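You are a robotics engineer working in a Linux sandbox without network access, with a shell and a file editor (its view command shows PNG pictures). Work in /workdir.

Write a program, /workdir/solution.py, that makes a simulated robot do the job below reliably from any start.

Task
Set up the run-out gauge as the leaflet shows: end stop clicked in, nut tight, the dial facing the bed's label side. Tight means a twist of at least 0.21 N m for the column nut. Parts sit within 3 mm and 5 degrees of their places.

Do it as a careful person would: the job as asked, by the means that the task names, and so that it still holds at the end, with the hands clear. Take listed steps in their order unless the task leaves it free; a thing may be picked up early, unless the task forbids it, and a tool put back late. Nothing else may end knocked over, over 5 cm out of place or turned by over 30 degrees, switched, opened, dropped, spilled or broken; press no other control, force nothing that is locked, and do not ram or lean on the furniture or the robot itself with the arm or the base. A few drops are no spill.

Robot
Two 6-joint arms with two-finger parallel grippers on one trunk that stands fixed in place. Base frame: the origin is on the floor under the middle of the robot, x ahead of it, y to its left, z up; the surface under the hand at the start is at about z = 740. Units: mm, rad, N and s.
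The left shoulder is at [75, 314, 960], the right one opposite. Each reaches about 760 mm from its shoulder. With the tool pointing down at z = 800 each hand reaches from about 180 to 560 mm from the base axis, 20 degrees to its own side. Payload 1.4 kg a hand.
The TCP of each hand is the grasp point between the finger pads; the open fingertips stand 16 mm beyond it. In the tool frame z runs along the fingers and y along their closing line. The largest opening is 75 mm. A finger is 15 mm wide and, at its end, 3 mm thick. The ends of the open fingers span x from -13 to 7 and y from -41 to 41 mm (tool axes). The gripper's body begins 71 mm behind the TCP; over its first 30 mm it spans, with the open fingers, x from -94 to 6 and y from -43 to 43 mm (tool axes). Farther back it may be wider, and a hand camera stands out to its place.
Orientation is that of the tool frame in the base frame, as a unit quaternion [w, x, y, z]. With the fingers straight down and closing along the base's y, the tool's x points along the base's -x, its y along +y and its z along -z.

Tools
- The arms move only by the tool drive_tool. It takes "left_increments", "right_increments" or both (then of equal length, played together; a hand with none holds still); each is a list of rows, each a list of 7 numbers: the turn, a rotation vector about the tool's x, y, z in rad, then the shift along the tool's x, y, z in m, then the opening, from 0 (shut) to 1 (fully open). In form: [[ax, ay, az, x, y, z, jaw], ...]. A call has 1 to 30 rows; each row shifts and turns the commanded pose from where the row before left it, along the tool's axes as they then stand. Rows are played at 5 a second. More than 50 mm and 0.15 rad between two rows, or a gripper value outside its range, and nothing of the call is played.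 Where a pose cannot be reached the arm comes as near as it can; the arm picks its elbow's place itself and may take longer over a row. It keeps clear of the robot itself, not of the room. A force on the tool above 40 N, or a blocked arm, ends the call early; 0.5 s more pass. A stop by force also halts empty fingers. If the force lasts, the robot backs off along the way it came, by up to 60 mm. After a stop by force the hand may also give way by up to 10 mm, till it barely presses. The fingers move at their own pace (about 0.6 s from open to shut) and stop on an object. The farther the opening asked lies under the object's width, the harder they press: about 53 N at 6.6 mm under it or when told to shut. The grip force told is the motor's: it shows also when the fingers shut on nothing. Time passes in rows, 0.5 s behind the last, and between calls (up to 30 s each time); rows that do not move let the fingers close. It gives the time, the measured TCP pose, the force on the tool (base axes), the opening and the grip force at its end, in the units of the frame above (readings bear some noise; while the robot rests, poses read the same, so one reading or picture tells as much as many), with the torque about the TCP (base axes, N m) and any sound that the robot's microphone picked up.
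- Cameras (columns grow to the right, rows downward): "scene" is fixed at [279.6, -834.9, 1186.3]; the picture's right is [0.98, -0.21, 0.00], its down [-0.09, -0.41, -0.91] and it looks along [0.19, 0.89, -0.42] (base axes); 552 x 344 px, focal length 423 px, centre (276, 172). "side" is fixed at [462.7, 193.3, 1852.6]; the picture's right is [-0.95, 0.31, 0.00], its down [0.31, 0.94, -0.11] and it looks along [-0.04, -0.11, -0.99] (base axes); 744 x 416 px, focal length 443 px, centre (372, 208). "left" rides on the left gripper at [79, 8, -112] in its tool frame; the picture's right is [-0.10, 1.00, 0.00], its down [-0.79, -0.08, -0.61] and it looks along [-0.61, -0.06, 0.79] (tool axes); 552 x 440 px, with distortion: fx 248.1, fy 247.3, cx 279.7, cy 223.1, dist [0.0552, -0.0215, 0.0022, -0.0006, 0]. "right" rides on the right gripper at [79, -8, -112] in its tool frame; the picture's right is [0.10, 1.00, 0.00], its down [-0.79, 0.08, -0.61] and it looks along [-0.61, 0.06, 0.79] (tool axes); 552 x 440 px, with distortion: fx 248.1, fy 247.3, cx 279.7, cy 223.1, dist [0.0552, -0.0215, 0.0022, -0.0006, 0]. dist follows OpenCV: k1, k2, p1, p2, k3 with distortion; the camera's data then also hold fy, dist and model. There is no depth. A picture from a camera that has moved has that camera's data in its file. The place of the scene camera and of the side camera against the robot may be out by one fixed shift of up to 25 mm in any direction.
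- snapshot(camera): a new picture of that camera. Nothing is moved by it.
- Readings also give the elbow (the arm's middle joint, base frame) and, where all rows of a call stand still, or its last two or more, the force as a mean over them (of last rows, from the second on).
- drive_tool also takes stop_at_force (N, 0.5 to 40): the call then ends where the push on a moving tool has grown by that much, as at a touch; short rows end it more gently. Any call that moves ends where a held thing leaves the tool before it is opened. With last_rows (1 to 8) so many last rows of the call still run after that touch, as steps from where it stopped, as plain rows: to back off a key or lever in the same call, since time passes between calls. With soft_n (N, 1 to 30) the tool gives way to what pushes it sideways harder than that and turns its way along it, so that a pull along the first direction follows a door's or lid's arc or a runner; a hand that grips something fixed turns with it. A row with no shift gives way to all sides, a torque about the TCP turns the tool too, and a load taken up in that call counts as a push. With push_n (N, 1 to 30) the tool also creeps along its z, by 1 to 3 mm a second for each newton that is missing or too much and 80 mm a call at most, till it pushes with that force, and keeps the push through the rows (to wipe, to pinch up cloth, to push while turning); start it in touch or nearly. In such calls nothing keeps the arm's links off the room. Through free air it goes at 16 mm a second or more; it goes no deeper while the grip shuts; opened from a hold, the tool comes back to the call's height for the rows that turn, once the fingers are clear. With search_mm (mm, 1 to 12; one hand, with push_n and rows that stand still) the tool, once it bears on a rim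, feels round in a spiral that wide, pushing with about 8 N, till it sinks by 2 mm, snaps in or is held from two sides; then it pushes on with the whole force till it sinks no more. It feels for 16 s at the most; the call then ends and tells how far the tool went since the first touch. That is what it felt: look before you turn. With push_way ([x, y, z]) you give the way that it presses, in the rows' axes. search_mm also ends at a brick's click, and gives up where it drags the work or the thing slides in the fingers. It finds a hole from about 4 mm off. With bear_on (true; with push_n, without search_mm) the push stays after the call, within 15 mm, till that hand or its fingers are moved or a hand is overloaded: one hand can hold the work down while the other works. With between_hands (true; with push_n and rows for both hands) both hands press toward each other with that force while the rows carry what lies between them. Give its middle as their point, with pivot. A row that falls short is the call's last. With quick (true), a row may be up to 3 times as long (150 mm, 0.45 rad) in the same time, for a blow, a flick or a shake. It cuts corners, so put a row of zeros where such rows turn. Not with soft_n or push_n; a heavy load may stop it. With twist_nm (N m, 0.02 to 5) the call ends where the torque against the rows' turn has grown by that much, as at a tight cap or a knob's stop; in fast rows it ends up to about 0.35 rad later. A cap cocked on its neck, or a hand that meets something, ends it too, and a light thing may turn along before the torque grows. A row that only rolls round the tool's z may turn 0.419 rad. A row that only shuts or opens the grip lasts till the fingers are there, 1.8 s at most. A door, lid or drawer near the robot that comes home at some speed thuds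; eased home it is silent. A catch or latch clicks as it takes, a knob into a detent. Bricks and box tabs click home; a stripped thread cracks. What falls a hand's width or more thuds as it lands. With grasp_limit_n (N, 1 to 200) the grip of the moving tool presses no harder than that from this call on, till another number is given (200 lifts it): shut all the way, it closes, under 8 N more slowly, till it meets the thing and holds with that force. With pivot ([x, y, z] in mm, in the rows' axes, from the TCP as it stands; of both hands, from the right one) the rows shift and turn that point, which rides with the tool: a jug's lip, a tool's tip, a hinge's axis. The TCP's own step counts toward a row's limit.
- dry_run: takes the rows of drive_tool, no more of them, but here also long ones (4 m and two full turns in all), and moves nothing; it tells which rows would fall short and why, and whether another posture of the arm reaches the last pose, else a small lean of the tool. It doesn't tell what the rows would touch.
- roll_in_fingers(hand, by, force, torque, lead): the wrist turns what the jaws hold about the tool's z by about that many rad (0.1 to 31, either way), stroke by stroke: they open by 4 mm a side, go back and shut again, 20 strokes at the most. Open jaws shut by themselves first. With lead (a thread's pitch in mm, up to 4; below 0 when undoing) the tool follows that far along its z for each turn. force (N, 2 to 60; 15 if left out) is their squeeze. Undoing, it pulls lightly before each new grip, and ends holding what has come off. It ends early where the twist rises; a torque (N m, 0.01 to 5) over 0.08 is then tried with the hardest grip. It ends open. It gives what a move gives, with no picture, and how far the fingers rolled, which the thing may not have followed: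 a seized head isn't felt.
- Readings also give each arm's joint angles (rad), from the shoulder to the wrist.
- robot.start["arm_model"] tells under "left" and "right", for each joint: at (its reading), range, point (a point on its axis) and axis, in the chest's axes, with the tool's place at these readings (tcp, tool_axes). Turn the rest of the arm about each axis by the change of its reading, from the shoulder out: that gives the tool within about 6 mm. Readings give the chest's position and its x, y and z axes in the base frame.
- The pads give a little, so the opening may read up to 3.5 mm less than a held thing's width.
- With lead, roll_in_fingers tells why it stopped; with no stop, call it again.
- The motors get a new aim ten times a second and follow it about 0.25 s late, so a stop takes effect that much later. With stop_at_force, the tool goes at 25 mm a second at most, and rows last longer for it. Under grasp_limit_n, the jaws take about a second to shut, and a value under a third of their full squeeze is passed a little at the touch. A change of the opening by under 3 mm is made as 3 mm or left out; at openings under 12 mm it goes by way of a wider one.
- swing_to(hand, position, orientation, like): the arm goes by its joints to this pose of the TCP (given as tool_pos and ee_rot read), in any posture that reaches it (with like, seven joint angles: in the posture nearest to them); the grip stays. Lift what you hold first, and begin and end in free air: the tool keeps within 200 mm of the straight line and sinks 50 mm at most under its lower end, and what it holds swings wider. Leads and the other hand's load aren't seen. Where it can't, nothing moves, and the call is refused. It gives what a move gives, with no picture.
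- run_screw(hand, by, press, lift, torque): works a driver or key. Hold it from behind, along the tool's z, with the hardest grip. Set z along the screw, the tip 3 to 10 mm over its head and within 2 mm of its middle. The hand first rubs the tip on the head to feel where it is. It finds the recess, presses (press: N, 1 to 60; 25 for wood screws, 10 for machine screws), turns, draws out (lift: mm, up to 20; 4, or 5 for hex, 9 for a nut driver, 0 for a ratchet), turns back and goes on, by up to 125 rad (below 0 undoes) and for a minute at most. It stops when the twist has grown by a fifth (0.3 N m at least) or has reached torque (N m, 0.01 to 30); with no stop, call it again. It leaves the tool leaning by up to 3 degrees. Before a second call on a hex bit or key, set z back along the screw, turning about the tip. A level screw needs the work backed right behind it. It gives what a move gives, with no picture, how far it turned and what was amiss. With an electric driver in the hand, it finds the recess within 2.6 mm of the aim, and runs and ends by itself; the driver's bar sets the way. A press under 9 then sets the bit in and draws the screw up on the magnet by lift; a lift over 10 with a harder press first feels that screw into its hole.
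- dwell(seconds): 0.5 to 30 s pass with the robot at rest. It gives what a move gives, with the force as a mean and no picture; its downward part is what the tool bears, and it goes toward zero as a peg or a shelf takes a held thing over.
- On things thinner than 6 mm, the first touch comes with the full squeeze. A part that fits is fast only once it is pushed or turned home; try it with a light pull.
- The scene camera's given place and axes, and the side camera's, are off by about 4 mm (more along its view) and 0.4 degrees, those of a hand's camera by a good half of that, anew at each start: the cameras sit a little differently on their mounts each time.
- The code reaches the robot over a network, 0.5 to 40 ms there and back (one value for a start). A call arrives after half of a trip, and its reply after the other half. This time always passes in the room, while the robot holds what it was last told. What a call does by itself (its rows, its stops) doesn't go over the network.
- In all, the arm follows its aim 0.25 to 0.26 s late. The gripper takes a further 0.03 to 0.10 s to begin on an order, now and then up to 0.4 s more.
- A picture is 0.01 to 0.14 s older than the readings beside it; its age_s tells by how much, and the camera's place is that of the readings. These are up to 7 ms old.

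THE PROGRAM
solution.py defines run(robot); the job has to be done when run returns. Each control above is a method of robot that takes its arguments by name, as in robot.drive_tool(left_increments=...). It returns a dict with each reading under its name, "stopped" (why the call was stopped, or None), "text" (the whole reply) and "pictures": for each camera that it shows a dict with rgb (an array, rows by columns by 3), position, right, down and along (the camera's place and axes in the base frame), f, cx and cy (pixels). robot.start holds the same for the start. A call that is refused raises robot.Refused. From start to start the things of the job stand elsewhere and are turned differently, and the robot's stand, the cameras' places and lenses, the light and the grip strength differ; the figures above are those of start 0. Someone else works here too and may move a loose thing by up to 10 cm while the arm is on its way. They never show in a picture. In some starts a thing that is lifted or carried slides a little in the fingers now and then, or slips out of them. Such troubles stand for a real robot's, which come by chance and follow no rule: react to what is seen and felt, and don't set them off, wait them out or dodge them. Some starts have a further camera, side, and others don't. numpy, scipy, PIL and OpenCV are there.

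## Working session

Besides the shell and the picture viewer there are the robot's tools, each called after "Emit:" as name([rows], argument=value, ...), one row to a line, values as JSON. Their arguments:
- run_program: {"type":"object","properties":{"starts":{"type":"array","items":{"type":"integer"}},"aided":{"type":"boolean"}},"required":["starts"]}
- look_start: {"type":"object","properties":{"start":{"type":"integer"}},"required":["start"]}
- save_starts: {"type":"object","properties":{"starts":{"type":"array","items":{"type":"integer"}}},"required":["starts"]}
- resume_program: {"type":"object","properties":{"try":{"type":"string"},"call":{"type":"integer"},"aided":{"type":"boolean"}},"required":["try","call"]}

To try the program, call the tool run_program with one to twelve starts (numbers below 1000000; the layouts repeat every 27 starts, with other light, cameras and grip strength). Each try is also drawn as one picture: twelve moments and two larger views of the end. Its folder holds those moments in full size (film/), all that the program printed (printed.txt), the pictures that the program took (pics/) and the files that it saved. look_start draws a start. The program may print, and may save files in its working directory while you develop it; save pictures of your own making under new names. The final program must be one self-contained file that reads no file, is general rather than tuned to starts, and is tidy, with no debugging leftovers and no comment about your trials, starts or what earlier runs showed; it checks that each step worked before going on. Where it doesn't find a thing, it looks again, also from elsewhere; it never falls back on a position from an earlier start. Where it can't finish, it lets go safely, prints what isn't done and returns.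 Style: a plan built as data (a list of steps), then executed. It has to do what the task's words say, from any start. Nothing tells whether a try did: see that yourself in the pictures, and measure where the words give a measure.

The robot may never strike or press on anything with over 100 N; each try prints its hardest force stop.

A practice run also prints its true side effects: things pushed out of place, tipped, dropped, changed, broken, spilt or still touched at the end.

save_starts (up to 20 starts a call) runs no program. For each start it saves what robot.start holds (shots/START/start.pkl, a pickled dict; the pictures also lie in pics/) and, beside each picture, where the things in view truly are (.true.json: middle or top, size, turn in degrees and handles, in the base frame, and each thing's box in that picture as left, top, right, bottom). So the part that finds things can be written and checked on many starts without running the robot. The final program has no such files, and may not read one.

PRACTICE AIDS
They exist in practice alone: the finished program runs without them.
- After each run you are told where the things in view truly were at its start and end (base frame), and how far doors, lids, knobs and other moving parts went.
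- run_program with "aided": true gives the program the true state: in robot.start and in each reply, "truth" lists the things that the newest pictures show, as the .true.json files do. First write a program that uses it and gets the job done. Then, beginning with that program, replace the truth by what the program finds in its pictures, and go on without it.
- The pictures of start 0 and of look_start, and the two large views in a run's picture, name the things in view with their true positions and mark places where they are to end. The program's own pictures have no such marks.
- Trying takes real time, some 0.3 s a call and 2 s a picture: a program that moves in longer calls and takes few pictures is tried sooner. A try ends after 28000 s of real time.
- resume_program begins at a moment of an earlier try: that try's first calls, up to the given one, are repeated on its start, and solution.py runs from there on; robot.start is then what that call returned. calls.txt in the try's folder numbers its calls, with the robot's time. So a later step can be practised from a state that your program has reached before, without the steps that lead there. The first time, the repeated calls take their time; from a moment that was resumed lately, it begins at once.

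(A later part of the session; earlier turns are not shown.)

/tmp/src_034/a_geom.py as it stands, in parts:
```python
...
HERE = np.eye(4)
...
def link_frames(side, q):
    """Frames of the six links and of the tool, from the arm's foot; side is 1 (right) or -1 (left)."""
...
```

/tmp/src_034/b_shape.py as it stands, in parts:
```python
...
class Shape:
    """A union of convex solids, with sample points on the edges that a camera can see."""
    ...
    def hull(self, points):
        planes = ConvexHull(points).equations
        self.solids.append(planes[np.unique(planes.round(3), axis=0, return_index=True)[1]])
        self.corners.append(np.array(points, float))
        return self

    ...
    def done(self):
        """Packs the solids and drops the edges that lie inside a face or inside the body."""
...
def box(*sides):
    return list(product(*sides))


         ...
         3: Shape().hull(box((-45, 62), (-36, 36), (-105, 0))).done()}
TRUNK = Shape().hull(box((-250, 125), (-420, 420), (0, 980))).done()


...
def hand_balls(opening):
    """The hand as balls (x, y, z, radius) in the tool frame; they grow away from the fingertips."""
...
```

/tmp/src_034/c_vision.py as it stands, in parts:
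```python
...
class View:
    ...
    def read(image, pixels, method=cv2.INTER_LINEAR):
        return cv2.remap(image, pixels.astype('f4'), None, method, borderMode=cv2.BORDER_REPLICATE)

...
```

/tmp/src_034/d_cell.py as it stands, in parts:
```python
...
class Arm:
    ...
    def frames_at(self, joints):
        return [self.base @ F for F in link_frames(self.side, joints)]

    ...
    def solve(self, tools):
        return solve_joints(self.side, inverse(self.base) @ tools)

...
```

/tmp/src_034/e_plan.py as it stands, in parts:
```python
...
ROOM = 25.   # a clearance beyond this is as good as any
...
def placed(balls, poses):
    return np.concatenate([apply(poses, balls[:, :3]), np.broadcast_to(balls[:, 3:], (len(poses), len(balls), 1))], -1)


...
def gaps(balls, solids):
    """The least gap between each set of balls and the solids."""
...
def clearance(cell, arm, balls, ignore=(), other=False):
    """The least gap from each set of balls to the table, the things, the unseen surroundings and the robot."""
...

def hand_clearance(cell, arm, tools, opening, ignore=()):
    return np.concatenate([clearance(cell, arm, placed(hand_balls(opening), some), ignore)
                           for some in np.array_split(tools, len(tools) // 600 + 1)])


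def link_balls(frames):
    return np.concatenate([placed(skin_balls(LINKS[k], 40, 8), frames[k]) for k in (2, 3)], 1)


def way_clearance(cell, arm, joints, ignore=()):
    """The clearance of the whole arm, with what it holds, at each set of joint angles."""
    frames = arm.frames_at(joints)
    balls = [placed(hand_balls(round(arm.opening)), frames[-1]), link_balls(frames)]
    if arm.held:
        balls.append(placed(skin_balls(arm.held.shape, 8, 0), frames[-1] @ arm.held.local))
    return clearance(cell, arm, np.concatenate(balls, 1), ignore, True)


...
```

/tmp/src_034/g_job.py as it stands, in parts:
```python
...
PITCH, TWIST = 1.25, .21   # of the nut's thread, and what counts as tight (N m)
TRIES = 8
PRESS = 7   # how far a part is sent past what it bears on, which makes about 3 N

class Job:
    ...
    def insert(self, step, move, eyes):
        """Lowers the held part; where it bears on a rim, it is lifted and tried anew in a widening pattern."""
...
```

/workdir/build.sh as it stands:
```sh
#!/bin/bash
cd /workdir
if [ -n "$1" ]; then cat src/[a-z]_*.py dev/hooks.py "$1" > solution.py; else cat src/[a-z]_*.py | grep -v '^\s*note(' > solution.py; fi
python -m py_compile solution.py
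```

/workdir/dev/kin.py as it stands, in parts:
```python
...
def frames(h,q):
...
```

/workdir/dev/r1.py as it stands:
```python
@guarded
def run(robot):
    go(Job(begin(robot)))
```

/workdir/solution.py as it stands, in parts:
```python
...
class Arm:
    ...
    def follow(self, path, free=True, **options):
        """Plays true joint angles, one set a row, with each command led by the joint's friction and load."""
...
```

```bash
cd /workdir && cat dev/ed.py && cat dev/all.sh && python - <<'E'
import sys; sys.path.insert(0,'dev')
def sub(f,a,b):
    s=open('src/'+f).read(); assert s.count(a)==1,(f,a,s.count(a)); open('src/'+f,'w').write(s.replace(a,b))
sub('b_shape.py',"TRUNK = Shape().hull(box((-250, 125), (-420, 420), (0, 980))).done()\n",
"""TRUNK = Shape().hull(box((-250, 125), (-420, 420), (0, 980))).hull(box((0, 146), (-420, 420), (790, 852))).done()
GUARDED = Shape().hull(box((0, 162), (-426, 426), (778, 862))).done()   # the robot keeps its hands off its ledge
""")
sub('e_plan.py','''def hand_clearance(cell, arm, tools, opening, ignore=()):
    return np.concatenate([clearance(cell, arm, placed(hand_balls(opening), some), ignore)
                           for some in np.array_split(tools, len(tools) // 600 + 1)])
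''','''def guard_clearance(arm, tools, opening):
    """The gap from the hand to where the robot, going by its own readings, would halt it."""
    room, near = np.full(len(tools), ROOM), tools[:, 0, 3] < 380
    if near.any():
        as_read = arm.foot @ link_frames(arm.side, arm.solve(tools[near]) - arm.errors[arm.OFFSET])[-1]
        room[near] = gaps(placed(hand_balls(opening), as_read), [(GUARDED, HERE)])
    return room


def hand_clearance(cell, arm, tools, opening, ignore=()):
    return np.concatenate([np.minimum(clearance(cell, arm, placed(hand_balls(opening), some), ignore),
                                      guard_clearance(arm, some, opening))
                           for some in np.array_split(tools, len(tools) // 600 + 1)])
''')
sub('e_plan.py','''    frames = arm.frames_at(joints)
    balls = [placed(hand_balls(round(arm.opening)), frames[-1]), link_balls(frames)]
''','''    frames, opening = arm.frames_at(joints), round(arm.opening)
    balls = [placed(hand_balls(opening), frames[-1]), link_balls(frames)]
''')
sub('e_plan.py','''    return clearance(cell, arm, np.concatenate(balls, 1), ignore, True)
''','''    room = clearance(cell, arm, np.concatenate(balls, 1), ignore, True)
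    return np.minimum(room, guard_clearance(arm, frames[-1], opening))
''')
sub('g_job.py','TRIES = 8\n','TRIES = 12\n')
E
sed -n 1,60p dev/sim.py
```

```text
def sub(f,a,b,n=1):
    f='/workdir/src/'+f if not f.startswith(('/','dev')) else f
    s=open(f).read(); assert s.count(a)>=1,(f,a); open(f,'w').write(s.replace(a,b) if n==0 else s.replace(a,b,n))
def cut(f,a,b,new):
    f='/workdir/src/'+f; s=open(f).read(); i=s.index(a); j=s.index(b,i) if b else len(s); open(f,'w').write(s[:i]+new+s[j:])
A,B,C,D,P,S,F,G=[n+'.py' for n in('a_geom','b_shape','c_vision','d_cell','e_plan','e_search','f_move','g_job')]
#!/bin/bash
cd /workdir; export OMP_NUM_THREADS=1
python dev/sim.py $(seq 0 2 26) $@ > /tmp/a.txt 2>/tmp/a.err & python dev/sim.py $(seq 1 2 26) $@ > /tmp/b.txt 2>/tmp/b.err; wait; sort -n /tmp/a.txt /tmp/b.txt | sed 's/hand_over/ho/g; s/set_down/sd/g' | cut -c1-260; tail -qn 3 /tmp/a.err /tmp/b.err
exec(open('/workdir/dev/lib.py').read())
import traceback
VERB='-v' in sys.argv
def note(*a):
    if VERB: print(*a)
ARMS={}; _rd=Arm.read
def rd(s,r): ARMS[s.name]=s; _rd(s,r)
Arm.read=rd
class Sim:
    class Refused(Exception): pass
    def __init__(s,n):
        s.start=Fake(n).start; s.n=0; s.t=0; s.side={'left':-1,'right':1}; s.r={k:v for k,v in s.start.items() if k!='pictures'}; s.block={'left':0,'right':0}
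        s.foot={h:shift(*s.start['arm_model'][h]['point'][0][:2])@pose(p=s.start['chest position']) for h in s.side}
        s.cmd={h:link_frames(s.side[h],np.delete(s.start[h+'_joint angles'],2))[-1] for h in s.side}; s.q={h:np.delete(s.start[h+'_joint angles'],2) for h in s.side}
    def drive_tool(s,**kw):
        s.n+=1; r=s.r=dict(s.r); r['stopped']=None; r['text']=''
        for h in s.side:
            for row in kw.get(h+'_increments',()):
                assert np.linalg.norm(row[3:6])<=.05 and np.linalg.norm(row[:3])<=.15,row
                s.cmd[h]=s.cmd[h]@from_vector(np.r_[np.array(row[3:6])*1000,row[:3]]); q=solve_joints(s.side[h],s.cmd[h]); s.t+=.2
                assert apart(link_frames(s.side[h],q)[-1],s.cmd[h])[0]<1 and (q>JOINT_LOW-.05).all() and (q<JOINT_HIGH+.05).all(),q
                a=ARMS[h]; q=q-a.load*a.give(q)
                s.q[h]=q+np.clip(s.q[h]-q,-Arm.FRICTION,Arm.FRICTION)
                if row[6]*75>s.block[h]: s.block[h]=0
                r[h+'_grip_width']=max(row[6]*75,s.block[h])
            r[h+'_joint angles']=np.insert(s.q[h],2,0); r[h+'_tool_pos']=(s.foot[h]@link_frames(s.side[h],s.q[h])[-1])[:3,3]
        s.t+=.5; r['heard']='snap'
        for h in s.side: r[h+'_torque']=[0,0,.5]; r[h+'_contact_force']=[0,0,0]
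        s.last=r; return r
def off(thing,base,goal): return to_vector(inverse(base.pose@goal)@thing.pose)/[1,1,1,DEG,DEG,DEG]
def words(r): return ''
good=Fit(HERE,0,0,.9,.9,0,0,0)
Cell.snapshot=lambda s,arm:None
Cell.check_mount=Cell.tell_from_twins=lambda *a:None
Cell.observe=lambda s,arm,view=None,last=(),within=0:{t:good for t in s.things}
Cell.scan=lambda s,arm:None

_t=Job.shut
def t(s,arm,thing,width): s.cell.robot.block[arm.name]=width; _t(s,arm,thing,width)
Job.shut=t
_c=Job.confirm
def c(s,step,thing,eyes): thing.local=step.goal; _c(s,step,thing,eyes)
Job.confirm=c; TRIES=6 if '-t' in sys.argv else 1
_h=Job.hold; PR=np.random.default_rng(int(time.time()))
def h(s,arm,thing,tool,width):
    _h(s,arm,thing,tool,width)
    if '-p' in sys.argv: thing.local=pose(p=PAD)@from_vector(PR.normal(0,[1,.2,1,1*DEG,1.5*DEG,1*DEG]))@pose(p=-PAD)@thing.local
Job.hold=h
def truth_of(*a): return ''
ACTS=[]
def _log(name):
    f=getattr(Job,name)
    def g(s,*a):
        m=[x for x in a if isinstance(x,Move)][0]; th=m.arm.held or s.cell.other(m.arm).held or m.thing or a[0]
        T=th.pose@m.tool if name=='pick' else s.seat(*a)@inverse(th.local) if name=='hover' else None
        ACTS.append({'pick':' '+th.kind.name.split()[-1][:4]+'%d:'%m.width,'hover':'>'}.get(name,'['+name+(' %s %s %.0f'%(th.kind.name,(th.kind.middle(m.place)-th.middle)[:2].round(),to_vector(inverse(th.pose)@m.place)[3:]@th.pose[2,:3]/DEG) if m.thing else '')+']')+m.arm.name[0].upper()+('%.0f'%(np.arccos(-T[2,2])/DEG) if T is not None else '')); return f(s,*a)
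    setattr(Job,name,g)
for _n in ('pick','hover','nudge','set_down','hand_over'): _log(_n)
def layout(n):
    T={}
```

```bash
cd /workdir && timeout 570 dev/all.sh 2>&1 | cut -c1-200 | tail -40
```

```text
0 ok 24s  stop15:R45>R45 colu19:R45>R45 bar9:L8>L17 arm26:L30>L30 nut28:R38>R38 dial55:R8[ho]L>L22
1 ok 22s  stop15:R30>R30 colu19:R30>R30 bar9:R8>R17 arm26:R30>R30 nut28:R30>R30 dial55:R38[ho]L>L40
2 ok 22s  stop15:R23>R22 colu19:R23>R22 bar9:R8>R17 arm26:R15>R15 nut28:R23>R22 dial55:R30[sd]R dial55:R22>R67
3 ok 23s  stop15:R38>R37 colu19:R38>R38 bar9:L0>L15 arm26:L15>L15 nut28:L15>L15 dial55:R0[sd]R dial55:R22>R67
4 ok 24s  stop15:R52>R52 colu19:R52>R52 bar9:L15>L21 arm26:R45>R45 nut28:L38>L37 dial55:R38[ho]L>L30
5 ok 31s  stop15:R30>R30 colu19:L45>L45 bar9:L0>L15 arm26:R22[sd]R arm26:L15>L15 nut28:L15>L15 dial55:R8[ho]L>L42
6 ok 23s  stop15:R30>R30 colu19:R23>R23 bar9:L8>L17 arm26:R7>R7 nut28:R38>R37 dial55:R22[ho]L>L22
7 ok 14s  stop15:R38>R37 colu19:R30>R30 bar9:R8>R17 arm26:R23>R23 nut28:R30>R30 dial55:R15>R75
8 ok 23s  stop15:R45>R45 colu19:R38>R38 bar9:L8>L17 arm26:R38>R37 nut28:R38>R37 dial55:R23[ho]L>L22
9 ok 42s  stop15:R52>R52 colu19:R52>R52 bar9:L8>L31 arm26:R45>R45 nut28:R45>R45[nudge dial [-56.   8.] 0]R dial55:R30[ho]L>L42
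10 ok 44s  stop15:R30>R30 colu19:R30>R30 bar9:R8>R17[nudge dial arm [-39.  22.] -74]R arm26:R23[sd]R arm26:L23>L22 nut28:R30>R30 dial55:R22>R67
11 ok 22s  stop15:R38>R37 colu19:R30>R30 bar9:L0>L15 arm26:R30>R30 nut28:R38>R37 dial55:R38[ho]L>L22
12 ok 17s  stop15:L52>L52 colu19:R60>R60 bar9:L8>L17 arm26:L45>L45 nut28:R0[sd]R nut28:L38>L37 dial55:R0>R90
13 ok 26s  stop15:L30>L30 colu19:L45>L45 bar9:L0>L15[nudge dial arm [-15. -33.] 60]R arm26:R45>R45 nut28:R45>R45 dial55:R22>R68
14 ok 28s  stop15:R45>R45 colu19:R30>R30 bar9:R15>R21 arm26:R0[sd]R arm26:R22>R23 nut28:R30>R30 dial55:R8[sd]R dial55:R22>R67
15 ok 48s  stop15:R38>R37 colu19:R38>R37 bar9:L8>L17[nudge holder [-38.  -3.] 0]R[nudge dial arm [-21. -10.] 37]R arm26:R55>R55 nut28:L23>L22 dial55:R7[sd]R dial55:R22>R67
16 ok 15s  stop15:R45>R45 colu19:R30>R30 bar9:L0>L15 arm26:R30>R30 nut28:R30>R30 dial55:R22>R67
17 ok 47s  stop15:R23>R22 colu19:R15>R15 bar9:R8>R17[nudge dial arm [-18.  -5.] 30]L arm26:L38>L37 nut28:R15>R15 dial55:R23[ho]L>L37
18 ok 40s  stop15:R30>R30 colu19:R38>R37 bar9:L8>L17[nudge holder [-38.  -1.] 0]R arm26:R45[ho]L>L30 nut28:L23>L22 dial55:R15[sd]R dial55:R22>R67
19 ok 26s  stop15:R23>R22 colu19:R23>R22 bar9:R0>R15 arm26:R15>R15 nut28:R15>R15 dial55:R0[ho]L>L22
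20 ok 18s  stop15:R38>R37 colu19:R30>R30 bar9:L8>L17 arm26:R0[sd]R arm26:R30>R30 nut28:R38>R37 dial55:R22>R67
21 ok 15s  stop15:L45>L45 colu19:R52>R52 bar9:L0>L15 arm26:L15>L15 nut28:L45>L45 dial55:R22>R67
22 ok 22s  stop15:R45>R45 colu19:R38>R38 bar9:R8>R17 arm26:R30>R30 nut28:R30>R30 dial55:R15[ho]L>L45
23 ok 24s  stop15:R23>R22 colu19:R38>R37 bar9:L15>L15 arm26:L0>L0 nut28:L0>L0 dial55:R22[ho]L>L22
24 ok 20s  stop15:R45>R45 colu19:R38>R37 bar9:L8>L17 arm26:R38>R38 nut28:R38>R38 dial55:R30>R67
25 ok 18s  stop15:R45>R45 colu19:R38>R37 bar9:L0>L15 arm26:R7[sd]R arm26:L15>L15 nut28:L23>L22 dial55:R38>R52
26 ok 13s  stop15:R30>R30 colu19:R23>R22 bar9:L0>L15 arm26:R15>R15 nut28:R15>R15 dial55:R22>R67
```

```bash
cd /workdir
./build.sh dev/r1.py
```

```text
(no output)
```

Emit:
run_program(starts=[204,212,214,231,234,226,229,233,225,239,241,228])

```text
start 204: the program ran to its end; ended at 1142 s after 739 calls; force stops 0; side effects: none; picture: runs/037_start204/film.png
truly, at the start (base frame, mm): gauge bed middle [478.0, 41.0, 763.0], turned -84.0 degrees; roller stand middle [380.0, 262.0, 760.0], turned 101.0 degrees; roller stand middle [688.0, 301.0, 760.0], turned 76.0 degrees; steel roller middle [459.0, 259.0, 775.0], turned -88.0 degrees; steel roller middle [505.0, 260.0, 775.0], turned -88.0 degrees; steel roller middle [551.0, 262.0, 775.0], turned -88.0 degrees; steel roller middle [597.0, 263.0, 775.0], turned -88.0 degrees; square column middle [628.0, -285.0, 808.0], turned -85.0 degrees; test bar middle [342.0, 43.0, 764.0], turned -104.0 degrees; dial arm middle [732.0, -283.0, 747.0], turned -174.0 degrees; small dial indicator middle [524.0, -187.0, 749.0], turned -176.0 degrees; brass end stop middle [623.0, -223.0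, 805.0], turned -85.0 degrees; column nut middle [352.0, -116.0, 747.0], turned -85.0 degrees; long spacer middle [476.0, -564.0, 751.0], turned -83.0 degrees; long spacer middle [484.0, -634.0, 751.0], turned -83.0 degrees; short spacer middle [543.0, -536.0, 746.0], turned -83.0 degrees
truly, at the end (base frame, mm): gauge bed middle [478.0, 41.0, 763.0], turned -84.0 degrees; roller stand middle [448.0, 113.0, 778.0], turned 96.0 degrees; roller stand middle [464.0, -36.0, 778.0], turned 96.0 degrees; steel roller middle [465.0, 115.0, 793.0], turned -84.0 degrees; steel roller middle [431.0, 111.0, 793.0], turned -84.0 degrees; steel roller middle [480.0, -35.0, 793.0], turned -84.0 degrees; steel roller middle [447.0, -38.0, 793.0], turned -84.0 degrees; square column middle [513.0, 45.0, 812.0], turned -84.0 degrees; test bar middle [456.0, 39.0, 805.0], turned -84.0 degrees; dial arm middle [483.0, 42.0, 841.0], turned -84.0 degrees; small dial indicator middle [454.0, 39.0, 860.0], turned -84.0 degrees; brass end stop middle [442.0, 166.0, 781.0], turned -19.0 degrees; column nut middle [512.0, 44.0, 855.0], turned -86.0 degrees; long spacer middle [476.0, -564.0, 751.0], turned -83.0 degrees; nylon roller holder middle [527.0, 261.0, 760.0], turned -88.0 degrees; short spacer middle [543.0, -536.0, 746.0], turned -83.0 degrees
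fit the first stand: the roller stand is not where it was; trying again
fit the dial arm: the dial arm is not where it was; trying again
fit the dial arm: the dial arm is not where it was; trying again
fit the nut: the column nut has slipped out of the fingers; trying again
DONE

start 212: the program ran to its end; ended at 1059 s after 638 calls; force stops 0; side effects: none; picture: runs/037_start212/film.png
truly, at the start (base frame, mm): gauge bed middle [378.0, 225.0, 763.0], turned 80.0 degrees; roller stand middle [302.0, 537.0, 760.0], turned 69.0 degrees; roller stand middle [209.0, 509.0, 760.0], turned -156.0 degrees; steel roller middle [277.0, 441.0, 775.0], turned -87.0 degrees; steel roller middle [323.0, 444.0, 775.0], turned -87.0 degrees; steel roller middle [369.0, 446.0, 775.0], turned -87.0 degrees; steel roller middle [415.0, 449.0, 775.0], turned -87.0 degrees; square column middle [523.0, -89.0, 808.0], turned -82.0 degrees; test bar middle [209.0, 252.0, 764.0], turned -95.0 degrees; dial arm middle [327.0, -75.0, 747.0], turned -33.0 degrees; small dial indicator middle [471.0, -55.0, 749.0], turned 167.0 degrees; brass end stop middle [515.0, -28.0, 805.0], turned -82.0 degrees; column nut middle [269.0, 5.0, 747.0], turned 121.0 degrees; nylon bar rest middle [209.0, 252.0, 753.0], turned -95.0 degrees; nylon roller holder middle [346.0, 445.0, 760.0], turned -87.0 degrees; nylon gauge holder middle [523.0, -89.0, 761.0], turned -82.0 degrees
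truly, at the end (base frame, mm): gauge bed middle [378.0, 225.0, 763.0], turned 80.0 degrees; roller stand middle [412.0, 295.0, 778.0], turned 80.0 degrees; roller stand middle [387.0, 147.0, 778.0], turned 81.0 degrees; steel roller middle [370.0, 150.0, 793.0], turned -99.0 degrees; steel roller middle [403.0, 144.0, 793.0], turned -99.0 degrees; steel roller middle [395.0, 298.0, 793.0], turned -100.0 degrees; steel roller middle [428.0, 293.0, 793.0], turned -100.0 degrees; square column middle [343.0, 231.0, 812.0], turned -10.0 degrees; test bar middle [399.0, 220.0, 804.0], turned -99.0 degrees; dial arm middle [372.0, 226.0, 841.0], turned 80.0 degrees; small dial indicator middle [401.0, 221.0, 860.0], turned 81.0 degrees; brass end stop middle [378.0, 94.0, 781.0], turned -90.0 degrees; column nut middle [343.0, 231.0, 855.0], turned 147.0 degrees; long spacer middle [316.0, -380.0, 751.0], turned -86.0 degrees; long spacer middle [321.0, -450.0, 751.0], turned -86.0 degrees; nylon roller holder middle [346.0, 444.0, 760.0], turned -87.0 degrees
DONE

start 214: the program ran to its end; ended at 1122 s after 730 calls; force stops 0; side effects: none; picture: runs/037_start214/film.png
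truly, at the start (base frame, mm): gauge bed middle [478.0, 58.0, 763.0], turned -107.0 degrees; roller stand middle [363.0, 342.0, 760.0], turned 163.0 degrees; roller stand middle [297.0, 349.0, 760.0], turned -151.0 degrees; steel roller middle [448.0, 313.0, 775.0], turned -115.0 degrees; steel roller middle [490.0, 293.0, 775.0], turned -115.0 degrees; steel roller middle [532.0, 274.0, 775.0], turned -115.0 degrees; steel roller middle [574.0, 255.0, 775.0], turned -115.0 degrees; square column middle [563.0, -224.0, 808.0], turned -91.0 degrees; test bar middle [332.0, 84.0, 764.0], turned -101.0 degrees; dial arm middle [278.0, -323.0, 747.0], turned -90.0 degrees; small dial indicator middle [431.0, -197.0, 749.0], turned 152.0 degrees; brass end stop middle [564.0, -162.0, 805.0], turned -91.0 degrees; column nut middle [349.0, -172.0, 747.0], turned 17.0 degrees; long spacer middle [294.0, -493.0, 751.0], turned -97.0 degrees; short spacer middle [366.0, -481.0, 746.0], turned -97.0 degrees; long spacer middle [286.0, -562.0, 751.0], turned -97.0 degrees
truly, at the end (base frame, mm): gauge bed middle [478.0, 58.0, 763.0], turned -107.0 degrees; roller stand middle [436.0, -7.0, 778.0], turned 73.0 degrees; roller stand middle [479.0, 136.0, 778.0], turned -107.0 degrees; steel roller middle [495.0, 132.0, 793.0], turned -107.0 degrees; steel roller middle [463.0, 141.0, 793.0], turned 73.0 degrees; steel roller middle [452.0, -12.0, 793.0], turned -107.0 degrees; steel roller middle [419.0, -2.0, 793.0], turned -107.0 degrees; square column middle [512.0, 48.0, 812.0], turned -17.0 degrees; test bar middle [457.0, 65.0, 805.0], turned -107.0 degrees; dial arm middle [484.0, 56.0, 841.0], turned -107.0 degrees; small dial indicator middle [456.0, 65.0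, 860.0], turned -107.0 degrees; brass end stop middle [494.0, 188.0, 781.0], turned -46.0 degrees; column nut middle [511.0, 48.0, 855.0], turned 29.0 degrees; long spacer middle [294.0, -493.0, 751.0], turned -97.0 degrees; short spacer middle [366.0, -481.0, 746.0], turned -97.0 degrees; long spacer middle [286.0, -562.0, 751.0], turned -97.0 degrees
fit the second roller: the roller has slipped out of the fingers; trying again
fit the second roller: the roller has slipped out of the fingers; trying again
fit the dial: the dial does not go in; trying again
DONE

start 231: the program ran to its end; ended at 1201 s after 760 calls; force stops 0; side effects: none; picture: runs/037_start231/film.png
truly, at the start (base frame, mm): gauge bed middle [478.0, 41.0, 763.0], turned -84.0 degrees; roller stand middle [380.0, 262.0, 760.0], turned 101.0 degrees; roller stand middle [688.0, 301.0, 760.0], turned 76.0 degrees; steel roller middle [459.0, 259.0, 775.0], turned -88.0 degrees; steel roller middle [505.0, 260.0, 775.0], turned -88.0 degrees; steel roller middle [551.0, 262.0, 775.0], turned -88.0 degrees; steel roller middle [597.0, 263.0, 775.0], turned -88.0 degrees; square column middle [628.0, -285.0, 808.0], turned -85.0 degrees; test bar middle [342.0, 43.0, 764.0], turned -104.0 degrees; dial arm middle [732.0, -283.0, 747.0], turned -174.0 degrees; small dial indicator middle [524.0, -187.0, 749.0], turned -176.0 degrees; brass end stop middle [623.0, -223.0, 805.0], turned -85.0 degrees; column nut middle [352.0, -116.0, 747.0], turned -85.0 degrees; long spacer middle [476.0, -564.0, 751.0], turned -83.0 degrees; long spacer middle [484.0, -634.0, 751.0], turned -83.0 degrees; short spacer middle [543.0, -536.0, 746.0], turned -83.0 degrees
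truly, at the end (base frame, mm): gauge bed middle [478.0, 41.0, 763.0], turned -84.0 degrees; roller stand middle [448.0, 113.0, 778.0], turned 96.0 degrees; roller stand middle [464.0, -36.0, 778.0], turned 96.0 degrees; steel roller middle [465.0, 115.0, 793.0], turned -84.0 degrees; steel roller middle [431.0, 112.0, 793.0], turned -84.0 degrees; steel roller middle [480.0, -34.0, 793.0], turned -84.0 degrees; steel roller middle [447.0, -38.0, 793.0], turned -84.0 degrees; square column middle [513.0, 45.0, 812.0], turned -84.0 degrees; test bar middle [456.0, 39.0, 805.0], turned -84.0 degrees; dial arm middle [484.0, 41.0, 841.0], turned -84.0 degrees; small dial indicator middle [454.0, 38.0, 860.0], turned -86.0 degrees; brass end stop middle [442.0, 166.0, 781.0], turned -33.0 degrees; column nut middle [512.0, 44.0, 855.0], turned -83.0 degrees; long spacer middle [476.0, -564.0, 751.0], turned -83.0 degrees; nylon roller holder middle [527.0, 260.0, 760.0], turned -88.0 degrees; short spacer middle [543.0, -536.0, 746.0], turned -83.0 degrees
fit the first roller: the left arm does not reach so far; trying again
fit the first roller: the left hand has not got to where it was sent; trying again
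fit the fourth roller: the roller has slipped out of the fingers; trying again
fit the dial arm: the dial arm is not where it was; trying again
fit the dial arm: the dial arm is not where it was; trying again
DONE

start 234: the program ran to its end; ended at 604 s after 359 calls; force stops 0; side effects: none; picture: runs/037_start234/film.png
truly, at the start (base frame, mm): gauge bed middle [484.0, 40.0, 763.0], turned -68.0 degrees; roller stand middle [351.0, 255.0, 760.0], turned -123.0 degrees; roller stand middle [351.0, 332.0, 760.0], turned 80.0 degrees; steel roller middle [450.0, 318.0, 775.0], turned -88.0 degrees; steel roller middle [496.0, 320.0, 775.0], turned -88.0 degrees; steel roller middle [542.0, 322.0, 775.0], turned -88.0 degrees; steel roller middle [588.0, 324.0, 775.0], turned -88.0 degrees; square column middle [580.0, -216.0, 808.0], turned -88.0 degrees; test bar middle [313.0, 9.0, 764.0], turned -96.0 degrees; dial arm middle [668.0, -209.0, 747.0], turned 146.0 degrees; small dial indicator middle [466.0, -248.0, 749.0], turned -140.0 degrees; brass end stop middle [577.0, -154.0, 805.0], turned -88.0 degrees; column nut middle [325.0, -156.0, 747.0], turned -110.0 degrees; nylon bar rest middle [313.0, 9.0, 753.0], turned -96.0 degrees; nylon gauge holder middle [580.0, -216.0, 761.0], turned -88.0 degrees; nylon roller holder middle [519.0, 321.0, 760.0], turned -88.0 degrees
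truly, at the end (base frame, mm): gauge bed middle [484.0, 40.0, 763.0], turned -68.0 degrees; roller stand middle [491.0, -38.0, 778.0], turned 111.0 degrees; roller stand middle [436.0, 102.0, 778.0], turned 111.0 degrees; steel roller middle [451.0, 108.0, 793.0], turned -69.0 degrees; steel roller middle [420.0, 96.0, 793.0], turned -69.0 degrees; steel roller middle [506.0, -32.0, 793.0], turned -69.0 degrees; steel roller middle [357.0, 223.0, 756.0], turned -99.0 degrees; square column middle [580.0, -216.0, 808.0], turned -88.0 degrees; test bar middle [313.0, 9.0, 764.0], turned -96.0 degrees; dial arm middle [668.0, -209.0, 747.0], turned 146.0 degrees; small dial indicator middle [466.0, -248.0, 749.0], turned -140.0 degrees; brass end stop middle [577.0, -154.0, 805.0], turned -88.0 degrees; column nut middle [325.0, -156.0, 747.0], turned -110.0 degrees; long spacer middle [410.0, -521.0, 751.0], turned -88.0 degrees; long spacer middle [413.0, -591.0, 751.0], turned -88.0 degrees; short spacer middle [479.0, -499.0, 746.0], turned -88.0 degrees
fit the second stand: the roller stand has slipped out of the fingers; trying again
fit the fourth roller: the roller does not go in; trying again
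fit the fourth roller: the left arm does not reach so far; trying again
fit the fourth roller: the left hand has not got to where it was sent; trying again
fit the fourth roller: the roller does not sit in the fingers as it did; trying again
fit the fourth roller: the left arm does not reach so far; trying again
fit the fourth roller: the left hand has not got to where it was sent; trying again
fit the fourth roller: the right hand has not got to where it was sent; trying again
fit the fourth roller: the right hand has not got to where it was sent; trying again
fit the fourth roller: the roller is not where it was; trying again
fit the fourth roller: the roller is not where it was; trying again
fit the fourth roller: the roller is not where it was; trying again
GAVE UP fit the fourth roller the roller is not where it was

start 226: the program ran to its end; ended at 988 s after 664 calls; force stops 0; side effects: none; picture: runs/037_start226/film.png
truly, at the start (base frame, mm): gauge bed middle [471.0, 3.0, 763.0], turned -83.0 degrees; roller stand middle [343.0, 291.0, 760.0], turned -88.0 degrees; roller stand middle [413.0, 413.0, 760.0], turned 122.0 degrees; steel roller middle [428.0, 255.0, 775.0], turned -113.0 degrees; steel roller middle [471.0, 237.0, 775.0], turned -113.0 degrees; steel roller middle [513.0, 219.0, 775.0], turned -113.0 degrees; steel roller middle [556.0, 201.0, 775.0], turned -113.0 degrees; square column middle [510.0, -325.0, 808.0], turned -92.0 degrees; test bar middle [312.0, -52.0, 764.0], turned -92.0 degrees; dial arm middle [608.0, -181.0, 747.0], turned -172.0 degrees; small dial indicator middle [327.0, -328.0, 749.0], turned -97.0 degrees; brass end stop middle [513.0, -263.0, 805.0], turned -92.0 degrees;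 column nut middle [437.0, -248.0, 747.0], turned 75.0 degrees; nylon bar rest middle [312.0, -52.0, 753.0], turned -92.0 degrees; nylon roller holder middle [492.0, 228.0, 760.0], turned -113.0 degrees; nylon gauge holder middle [510.0, -325.0, 761.0], turned -92.0 degrees
truly, at the end (base frame, mm): gauge bed middle [471.0, 3.0, 763.0], turned -83.0 degrees; roller stand middle [441.0, 75.0, 778.0], turned -83.0 degrees; roller stand middle [458.0, -74.0, 778.0], turned 97.0 degrees; steel roller middle [457.0, 77.0, 793.0], turned -83.0 degrees; steel roller middle [424.0, 73.0, 793.0], turned -83.0 degrees; steel roller middle [475.0, -72.0, 793.0], turned -83.0 degrees; steel roller middle [441.0, -75.0, 793.0], turned -83.0 degrees; square column middle [506.0, 7.0, 812.0], turned -83.0 degrees; test bar middle [449.0, 1.0, 804.0], turned -83.0 degrees; dial arm middle [477.0, 4.0, 841.0], turned -84.0 degrees; small dial indicator middle [448.0, 1.0, 860.0], turned -84.0 degrees; brass end stop middle [434.0, 128.0, 781.0], turned -25.0 degrees; column nut middle [506.0, 7.0, 855.0], turned 75.0 degrees; long spacer middle [307.0, -546.0, 751.0], turned -96.0 degrees; short spacer middle [379.0, -533.0, 746.0], turned -96.0 degrees; long spacer middle [300.0, -615.0, 751.0], turned -96.0 degrees
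DONE

start 229: the program ran to its end; ended at 1720 s after 871 calls; force stops 0; side effects: none; picture: runs/037_start229/film.png
truly, at the start (base frame, mm): gauge bed middle [482.0, 115.0, 763.0], turned -85.0 degrees; roller stand middle [303.0, 260.0, 760.0], turned -29.0 degrees; roller stand middle [259.0, 398.0, 760.0], turned 82.0 degrees; steel roller middle [400.0, 340.0, 775.0], turned -90.0 degrees; steel roller middle [446.0, 340.0, 775.0], turned -90.0 degrees; steel roller middle [492.0, 341.0, 775.0], turned -90.0 degrees; steel roller middle [538.0, 341.0, 775.0], turned -90.0 degrees; square column middle [442.0, -164.0, 808.0], turned -97.0 degrees; test bar middle [322.0, 86.0, 764.0], turned -94.0 degrees; dial arm middle [688.0, -244.0, 747.0], turned -144.0 degrees; small dial indicator middle [332.0, -192.0, 749.0], turned 158.0 degrees; brass end stop middle [449.0, -103.0, 805.0], turned -97.0 degrees; column nut middle [531.0, -179.0, 747.0], turned -105.0 degrees; nylon roller holder middle [469.0, 340.0, 760.0], turned -90.0 degrees; long spacer middle [433.0, -491.0, 751.0], turned -83.0 degrees; nylon bar rest middle [322.0, 86.0, 753.0], turned -94.0 degrees
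truly, at the end (base frame, mm): gauge bed middle [482.0, 115.0, 763.0], turned -85.0 degrees; roller stand middle [467.0, 39.0, 778.0], turned -85.0 degrees; roller stand middle [454.0, 188.0, 778.0], turned 95.0 degrees; steel roller middle [470.0, 190.0, 793.0], turned -85.0 degrees; steel roller middle [437.0, 187.0, 793.0], turned -85.0 degrees; steel roller middle [483.0, 41.0, 793.0], turned -85.0 degrees; steel roller middle [450.0, 38.0, 793.0], turned -85.0 degrees; square column middle [517.0, 119.0, 812.0], turned -85.0 degrees; test bar middle [460.0, 114.0, 805.0], turned -85.0 degrees; dial arm middle [488.0, 116.0, 841.0], turned -85.0 degrees; small dial indicator middle [459.0, 114.0, 860.0], turned -87.0 degrees; brass end stop middle [449.0, 242.0, 781.0], turned -62.0 degrees; column nut middle [517.0, 119.0, 855.0], turned -82.0 degrees; long spacer middle [433.0, -491.0, 751.0], turned -83.0 degrees; nylon roller holder middle [468.0, 340.0, 760.0], turned -90.0 degrees; long spacer middle [441.0, -560.0, 751.0], turned -83.0 degrees
fit the second roller: the roller has slipped out of the fingers; trying again
fit the second roller: the roller has slipped out of the fingers; trying again
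fit the fourth roller: the roller has slipped out of the fingers; trying again
fit the nut: the column nut has slipped out of the fingers; trying again
fit the dial: the dial is not where it was; trying again
check the gauge: the right hand has not got to where it was sent; trying again
check the gauge: the right hand has not got to where it was sent; trying again
check the gauge: the right hand has not got to where it was sent; trying again
DONE

start 233: the program ran to its end; ended at 1068 s after 694 calls; force stops 0; side effects: none; picture: runs/037_start233/film.png
truly, at the start (base frame, mm): gauge bed middle [446.0, -41.0, 763.0], turned -96.0 degrees; roller stand middle [593.0, 217.0, 760.0], turned 8.0 degrees; roller stand middle [468.0, 306.0, 760.0], turned 168.0 degrees; steel roller middle [337.0, 212.0, 775.0], turned -86.0 degrees; steel roller middle [383.0, 215.0, 775.0], turned -86.0 degrees; steel roller middle [428.0, 218.0, 775.0], turned -86.0 degrees; steel roller middle [474.0, 220.0, 775.0], turned -86.0 degrees; square column middle [479.0, -322.0, 808.0], turned -89.0 degrees; test bar middle [331.0, -25.0, 764.0], turned -96.0 degrees; dial arm middle [601.0, 12.0, 747.0], turned -179.0 degrees; small dial indicator middle [595.0, -359.0, 749.0], turned -163.0 degrees; brass end stop middle [477.0, -260.0, 805.0], turned -89.0 degrees; column nut middle [258.0, -271.0, 747.0], turned 51.0 degrees; nylon bar rest middle [331.0, -25.0, 753.0], turned -96.0 degrees; nylon roller holder middle [406.0, 216.0, 760.0], turned -86.0 degrees; nylon gauge holder middle [479.0, -322.0, 761.0], turned -89.0 degrees
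truly, at the end (base frame, mm): gauge bed middle [446.0, -41.0, 763.0], turned -96.0 degrees; roller stand middle [417.0, -114.0, 778.0], turned -96.0 degrees; roller stand middle [432.0, 36.0, 778.0], turned 84.0 degrees; steel roller middle [449.0, 34.0, 793.0], turned -96.0 degrees; steel roller middle [415.0, 38.0, 793.0], turned -96.0 degrees; steel roller middle [433.0, -115.0, 793.0], turned -96.0 degrees; steel roller middle [400.0, -112.0, 793.0], turned -96.0 degrees; square column middle [481.0, -45.0, 812.0], turned -96.0 degrees; test bar middle [424.0, -38.0, 804.0], turned -96.0 degrees; dial arm middle [452.0, -41.0, 841.0], turned -96.0 degrees; small dial indicator middle [423.0, -38.0, 860.0], turned -97.0 degrees; brass end stop middle [437.0, 89.0, 781.0], turned -16.0 degrees; column nut middle [480.0, -44.0, 855.0], turned 158.0 degrees; long spacer middle [291.0, -560.0, 751.0], turned -97.0 degrees; short spacer middle [363.0, -549.0, 746.0], turned -97.0 degrees; long spacer middle [283.0, -630.0, 751.0], turned -97.0 degrees
fit the dial: the left arm does not reach so far; trying again
fit the dial: the left hand has not got to where it was sent; trying again
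fit the dial: the dial is not where it was; trying again
DONE

start 225: the program ran to its end; ended at 1097 s after 720 calls; force stops 0; side effects: none; picture: runs/037_start225/film.png
truly, at the start (base frame, mm): gauge bed middle [552.0, 40.0, 763.0], turned -94.0 degrees; roller stand middle [433.0, 434.0, 760.0], turned 142.0 degrees; roller stand middle [436.0, 189.0, 760.0], turned 156.0 degrees; steel roller middle [483.0, 300.0, 775.0], turned -102.0 degrees; steel roller middle [528.0, 290.0, 775.0], turned -102.0 degrees; steel roller middle [573.0, 281.0, 775.0], turned -102.0 degrees; steel roller middle [618.0, 272.0, 775.0], turned -102.0 degrees; square column middle [565.0, -299.0, 808.0], turned -106.0 degrees; test bar middle [412.0, 23.0, 764.0], turned -110.0 degrees; dial arm middle [434.0, -162.0, 747.0], turned -33.0 degrees; small dial indicator middle [682.0, -179.0, 749.0], turned -7.0 degrees; brass end stop middle [582.0, -239.0, 805.0], turned -106.0 degrees; column nut middle [334.0, -333.0, 747.0], turned 41.0 degrees; nylon bar rest middle [412.0, 23.0, 753.0], turned -110.0 degrees; nylon gauge holder middle [565.0, -299.0, 761.0], turned -106.0 degrees; nylon roller holder middle [551.0, 286.0, 760.0], turned -102.0 degrees
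truly, at the end (base frame, mm): gauge bed middle [552.0, 40.0, 763.0], turned -94.0 degrees; roller stand middle [535.0, 117.0, 778.0], turned 86.0 degrees; roller stand middle [526.0, -33.0, 778.0], turned 86.0 degrees; steel roller middle [552.0, 116.0, 793.0], turned -94.0 degrees; steel roller middle [518.0, 118.0, 793.0], turned -94.0 degrees; steel roller middle [542.0, -34.0, 793.0], turned -94.0 degrees; steel roller middle [509.0, -32.0, 793.0], turned -94.0 degrees; square column middle [588.0, 38.0, 812.0], turned -94.0 degrees; test bar middle [530.0, 43.0, 804.0], turned -94.0 degrees; dial arm middle [558.0, 41.0, 841.0], turned -96.0 degrees; small dial indicator middle [529.0, 44.0, 860.0], turned -97.0 degrees; brass end stop middle [538.0, 170.0, 781.0], turned -44.0 degrees; column nut middle [587.0, 38.0, 855.0], turned 123.0 degrees; long spacer middle [373.0, -537.0, 751.0], turned -96.0 degrees; long spacer middle [366.0, -607.0, 751.0], turned -96.0 degrees; short spacer middle [445.0, -525.0, 746.0], turned -96.0 degrees
fit the nut: the nut does not sit in its place; trying again
fit the dial: the dial is not where it was; trying again
DONE

start 239: the program ran to its end; ended at 1040 s after 643 calls; force stops 0; side effects: none; picture: runs/037_start239/film.png
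truly, at the start (base frame, mm): gauge bed middle [378.0, 225.0, 763.0], turned 80.0 degrees; roller stand middle [302.0, 537.0, 760.0], turned 69.0 degrees; roller stand middle [209.0, 509.0, 760.0], turned -156.0 degrees; steel roller middle [277.0, 441.0, 775.0], turned -87.0 degrees; steel roller middle [323.0, 444.0, 775.0], turned -87.0 degrees; steel roller middle [369.0, 446.0, 775.0], turned -87.0 degrees; steel roller middle [415.0, 449.0, 775.0], turned -87.0 degrees; square column middle [523.0, -89.0, 808.0], turned -82.0 degrees; test bar middle [209.0, 252.0, 764.0], turned -95.0 degrees; dial arm middle [327.0, -75.0, 747.0], turned -33.0 degrees; small dial indicator middle [471.0, -55.0, 749.0], turned 167.0 degrees; brass end stop middle [515.0, -28.0, 805.0], turned -82.0 degrees; column nut middle [269.0, 5.0, 747.0], turned 121.0 degrees; long spacer middle [316.0, -380.0, 751.0], turned -86.0 degrees; short spacer middle [384.0, -355.0, 746.0], turned -86.0 degrees; nylon roller holder middle [346.0, 445.0, 760.0], turned -87.0 degrees
truly, at the end (base frame, mm): gauge bed middle [378.0, 225.0, 763.0], turned 80.0 degrees; roller stand middle [411.0, 295.0, 778.0], turned 81.0 degrees; roller stand middle [387.0, 147.0, 778.0], turned 80.0 degrees; steel roller middle [370.0, 151.0, 793.0], turned -100.0 degrees; steel roller middle [403.0, 145.0, 793.0], turned -100.0 degrees; steel roller middle [395.0, 298.0, 793.0], turned -99.0 degrees; steel roller middle [428.0, 292.0, 793.0], turned -99.0 degrees; square column middle [343.0, 231.0, 812.0], turned -10.0 degrees; test bar middle [399.0, 220.0, 805.0], turned -99.0 degrees; dial arm middle [372.0, 226.0, 841.0], turned 80.0 degrees; small dial indicator middle [401.0, 221.0, 860.0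], turned 81.0 degrees; brass end stop middle [378.0, 94.0, 781.0], turned -89.0 degrees; column nut middle [343.0, 231.0, 855.0], turned 129.0 degrees; long spacer middle [316.0, -380.0, 751.0], turned -86.0 degrees; long spacer middle [321.0, -450.0, 751.0], turned -86.0 degrees; nylon roller holder middle [346.0, 444.0, 760.0], turned -87.0 degrees
DONE

start 241: the program ran to its end; ended at 951 s after 636 calls; force stops 0; side effects: none; picture: runs/037_start241/film.png
truly, at the start (base frame, mm): gauge bed middle [478.0, 58.0, 763.0], turned -107.0 degrees; roller stand middle [363.0, 342.0, 760.0], turned 163.0 degrees; roller stand middle [297.0, 349.0, 760.0], turned -151.0 degrees; steel roller middle [448.0, 313.0, 775.0], turned -115.0 degrees; steel roller middle [490.0, 293.0, 775.0], turned -115.0 degrees; steel roller middle [532.0, 274.0, 775.0], turned -115.0 degrees; steel roller middle [574.0, 255.0, 775.0], turned -115.0 degrees; square column middle [563.0, -224.0, 808.0], turned -91.0 degrees; test bar middle [332.0, 84.0, 764.0], turned -101.0 degrees; dial arm middle [278.0, -323.0, 747.0], turned -90.0 degrees; small dial indicator middle [431.0, -197.0, 749.0], turned 152.0 degrees; brass end stop middle [564.0, -162.0, 805.0], turned -91.0 degrees; column nut middle [349.0, -172.0, 747.0], turned 17.0 degrees; nylon bar rest middle [332.0, 84.0, 753.0], turned -101.0 degrees; nylon roller holder middle [511.0, 284.0, 760.0], turned -115.0 degrees; nylon gauge holder middle [563.0, -224.0, 761.0], turned -91.0 degrees
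truly, at the end (base frame, mm): gauge bed middle [478.0, 58.0, 763.0], turned -107.0 degrees; roller stand middle [435.0, -7.0, 778.0], turned 73.0 degrees; roller stand middle [478.0, 136.0, 778.0], turned -107.0 degrees; steel roller middle [495.0, 131.0, 793.0], turned -107.0 degrees; steel roller middle [462.0, 141.0, 793.0], turned -107.0 degrees; steel roller middle [451.0, -12.0, 793.0], turned -107.0 degrees; steel roller middle [419.0, -2.0, 793.0], turned -107.0 degrees; square column middle [512.0, 48.0, 812.0], turned -17.0 degrees; test bar middle [457.0, 65.0, 805.0], turned -107.0 degrees; dial arm middle [484.0, 57.0, 841.0], turned -108.0 degrees; small dial indicator middle [456.0, 66.0, 860.0], turned -106.0 degrees; brass end stop middle [494.0, 187.0, 781.0], turned -32.0 degrees; column nut middle [511.0, 48.0, 855.0], turned 22.0 degrees; long spacer middle [294.0, -493.0, 751.0], turned -97.0 degrees; short spacer middle [366.0, -481.0, 746.0], turned -97.0 degrees; long spacer middle [286.0, -562.0, 751.0], turned -97.0 degrees
DONE

start 228: the program ran to its end; ended at 979 s after 670 calls; force stops 0; side effects: none; picture: runs/037_start228/film.png
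truly, at the start (base frame, mm): gauge bed middle [552.0, 131.0, 763.0], turned -76.0 degrees; roller stand middle [363.0, 336.0, 760.0], turned -25.0 degrees; roller stand middle [391.0, 448.0, 760.0], turned 135.0 degrees; steel roller middle [449.0, 348.0, 775.0], turned -83.0 degrees; steel roller middle [495.0, 354.0, 775.0], turned -83.0 degrees; steel roller middle [540.0, 360.0, 775.0], turned -83.0 degrees; steel roller middle [586.0, 365.0, 775.0], turned -83.0 degrees; square column middle [606.0, -167.0, 808.0], turned -63.0 degrees; test bar middle [417.0, 82.0, 764.0], turned -77.0 degrees; dial arm middle [394.0, -254.0, 747.0], turned -174.0 degrees; small dial indicator middle [433.0, -100.0, 749.0], turned -75.0 degrees; brass end stop middle [578.0, -111.0, 805.0], turned -63.0 degrees; column nut middle [473.0, -311.0, 747.0], turned -78.0 degrees; nylon bar rest middle [417.0, 82.0, 753.0], turned -77.0 degrees; nylon gauge holder middle [606.0, -167.0, 761.0], turned -63.0 degrees; nylon roller holder middle [517.0, 357.0, 760.0], turned -83.0 degrees
truly, at the end (base frame, mm): gauge bed middle [552.0, 131.0, 763.0], turned -76.0 degrees; roller stand middle [513.0, 199.0, 778.0], turned -77.0 degrees; roller stand middle [548.0, 53.0, 778.0], turned 104.0 degrees; steel roller middle [530.0, 203.0, 793.0], turned -77.0 degrees; steel roller middle [497.0, 195.0, 793.0], turned -77.0 degrees; steel roller middle [565.0, 58.0, 793.0], turned -76.0 degrees; steel roller middle [532.0, 50.0, 793.0], turned -76.0 degrees; square column middle [587.0, 140.0, 812.0], turned -77.0 degrees; test bar middle [531.0, 127.0, 805.0], turned -76.0 degrees; dial arm middle [558.0, 133.0, 841.0], turned -77.0 degrees; small dial indicator middle [530.0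, 126.0, 860.0], turned -77.0 degrees; brass end stop middle [501.0, 251.0, 781.0], turned -75.0 degrees; column nut middle [586.0, 140.0, 855.0], turned -121.0 degrees; long spacer middle [455.0, -459.0, 751.0], turned -84.0 degrees; long spacer middle [463.0, -528.0, 751.0], turned -84.0 degrees; nylon roller holder middle [516.0, 357.0, 760.0], turned -83.0 degrees
DONE
```

```bash
cd /workdir && cp /tmp/final_034.py solution.py
sed -n '/## step 6/,$p' runs/037_start234/notes.txt | cut -c1-150 | awk '/peck/{p++; if(p%4!=1) next} {print}' | head -150
```

```text
 221 ## step 6 fit the fourth roller
 221 pick roller left cost 2.79 tilt 22 w 40.00 at [580.6 326.7 775.1]
 225    see l roller 0.80/0.94 d1.9
 227    see l roller 0.76/0.93 d0.9
 229    see l roller 0.66/0.93 d0.4
 232    see l roller 0.68/0.93 d0.7
 236    see l roller 0.74/0.85 d0.8
 236 held, off plan [-0.6 -0.0 0.1 0.8 0.3 0.6] opening 39.20
 236 carry fit 1.71
 238    see l roller 0.68/0.84 d2.7
 239    see l stand 0.60/0.47 d0.2 roller 0.67/0.84 d0.4
 241    see l stand 0.64/0.47 d0.3 roller 0.65/0.86 d0.1
 241 hover [-14.8 -18.8 -0.3 0.2 -0.3 0.2]
 242   peck 0 aim [0.0 0.0] miss [-0.2 -0.7 16.3]
 246   peck 1 aim [-0.4 0.5] miss [0.5 0.4 3.0]
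 250   peck 5 aim [-0.6 -0.9] miss [1.1 0.5 3.3]
 252 slid in the fingers 33.92 0.46 0.68
 252    see l stand 0.69/0.53 d1.6 roller 0.71/0.74 d33.9
 253 TROUBLE fit the fourth roller the roller does not go in
 256 carry fit 1.80
 259 slid in the fingers 43.58 0.29 0.73
 259    see l roller 0.76/0.94 d43.6
 261    see l stand 0.72/0.79 d0.5 roller 0.76/0.94 d0.6
 262    see r stand 0.73/0.84 d3.3 roller 0.74/0.58 d5.9
 262 TROUBLE fit the fourth roller the left arm does not reach so far
 265 carry fit 2.44
 268 miss left 23.73 11.06
 269 TROUBLE fit the fourth roller the left hand has not got to where it was sent
 272 carry fit 3.27
 274 miss left 6.06 0.60
 275    see l roller 0.31/1.00 d2.5
 277    see l stand 0.75/0.81 d0.5 roller 0.26/1.00 d2.4
 278    see r stand 0.67/0.88 d0.8 roller 0.25/1.00 d12.9
 280    see l stand 0.80/0.81 d0.3 roller 0.27/1.00 d1.4
 281 slid in the fingers 43.92 0.30 0.68
 281    see r stand 0.65/0.88 d0.2 roller 0.74/0.63 d43.9
 281 TROUBLE fit the fourth roller the roller does not sit in the fingers as it did
 284 carry fit 2.90
 287 slid in the fingers 43.58 0.20 0.72
 287    see l roller 0.74/0.95 d43.6
 289    see l stand 0.83/0.70 d0.6 roller 0.66/1.00 d4.1
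 290    see r stand 0.74/0.79 d1.3 roller 0.69/0.64 d7.6
 290 TROUBLE fit the fourth roller the left arm does not reach so far
 293 carry fit 2.69
 295 miss left 31.46 6.07
 296 TROUBLE fit the fourth roller the left hand has not got to where it was sent
 299 carry fit 4.09
 302    see l roller 0.18/1.00 d21.0
 303 miss right 42.61 7.35
 304 TROUBLE fit the fourth roller the right hand has not got to where it was sent
 306 carry fit 5.34
 309 miss left 4.31 0.79
 310 slid in the fingers 40.87 0.40 0.57
 310    see l roller 0.62/1.00 d40.9
 311 miss right 80.43 6.78
 312 TROUBLE fit the fourth roller the right hand has not got to where it was sent
 315 carry hand over 5.94
 315 >> hand_over
 317 miss left 4.50 0.51
 318    see l roller 0.24/1.00 d6.4
 321    see r roller 0.04/1.00 d6.0
 321 TROUBLE fit the fourth roller the roller is not where it was
 323 carry hand over 5.95
 323 >> hand_over
 326    see l roller 0.31/1.00 d6.4
 329    see r roller 0.18/1.00 d7.5
 329 TROUBLE fit the fourth roller the roller is not where it was
 331 carry hand over 5.97
 331 >> hand_over
 334    see l roller 0.31/1.00 d34.2
 337    see r roller 0.38/1.00 d14.9
 337 TROUBLE fit the fourth roller the roller is not where it was
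 339 carry hand over 5.99
 339 >> hand_over
 342    see l roller none
 345    see r roller 0.10/1.00 d14.2
 345 TROUBLE fit the fourth roller the roller is not where it was
 345 GAVE UP the roller is not where it was
 347 >> set_down
 350    see l roller 0.00/1.00 d0.0
 356 wider roller 0.31 0.63 2.53
 356    see l roller 0.63/1.00 d18.6
 359 end real 1136s
```

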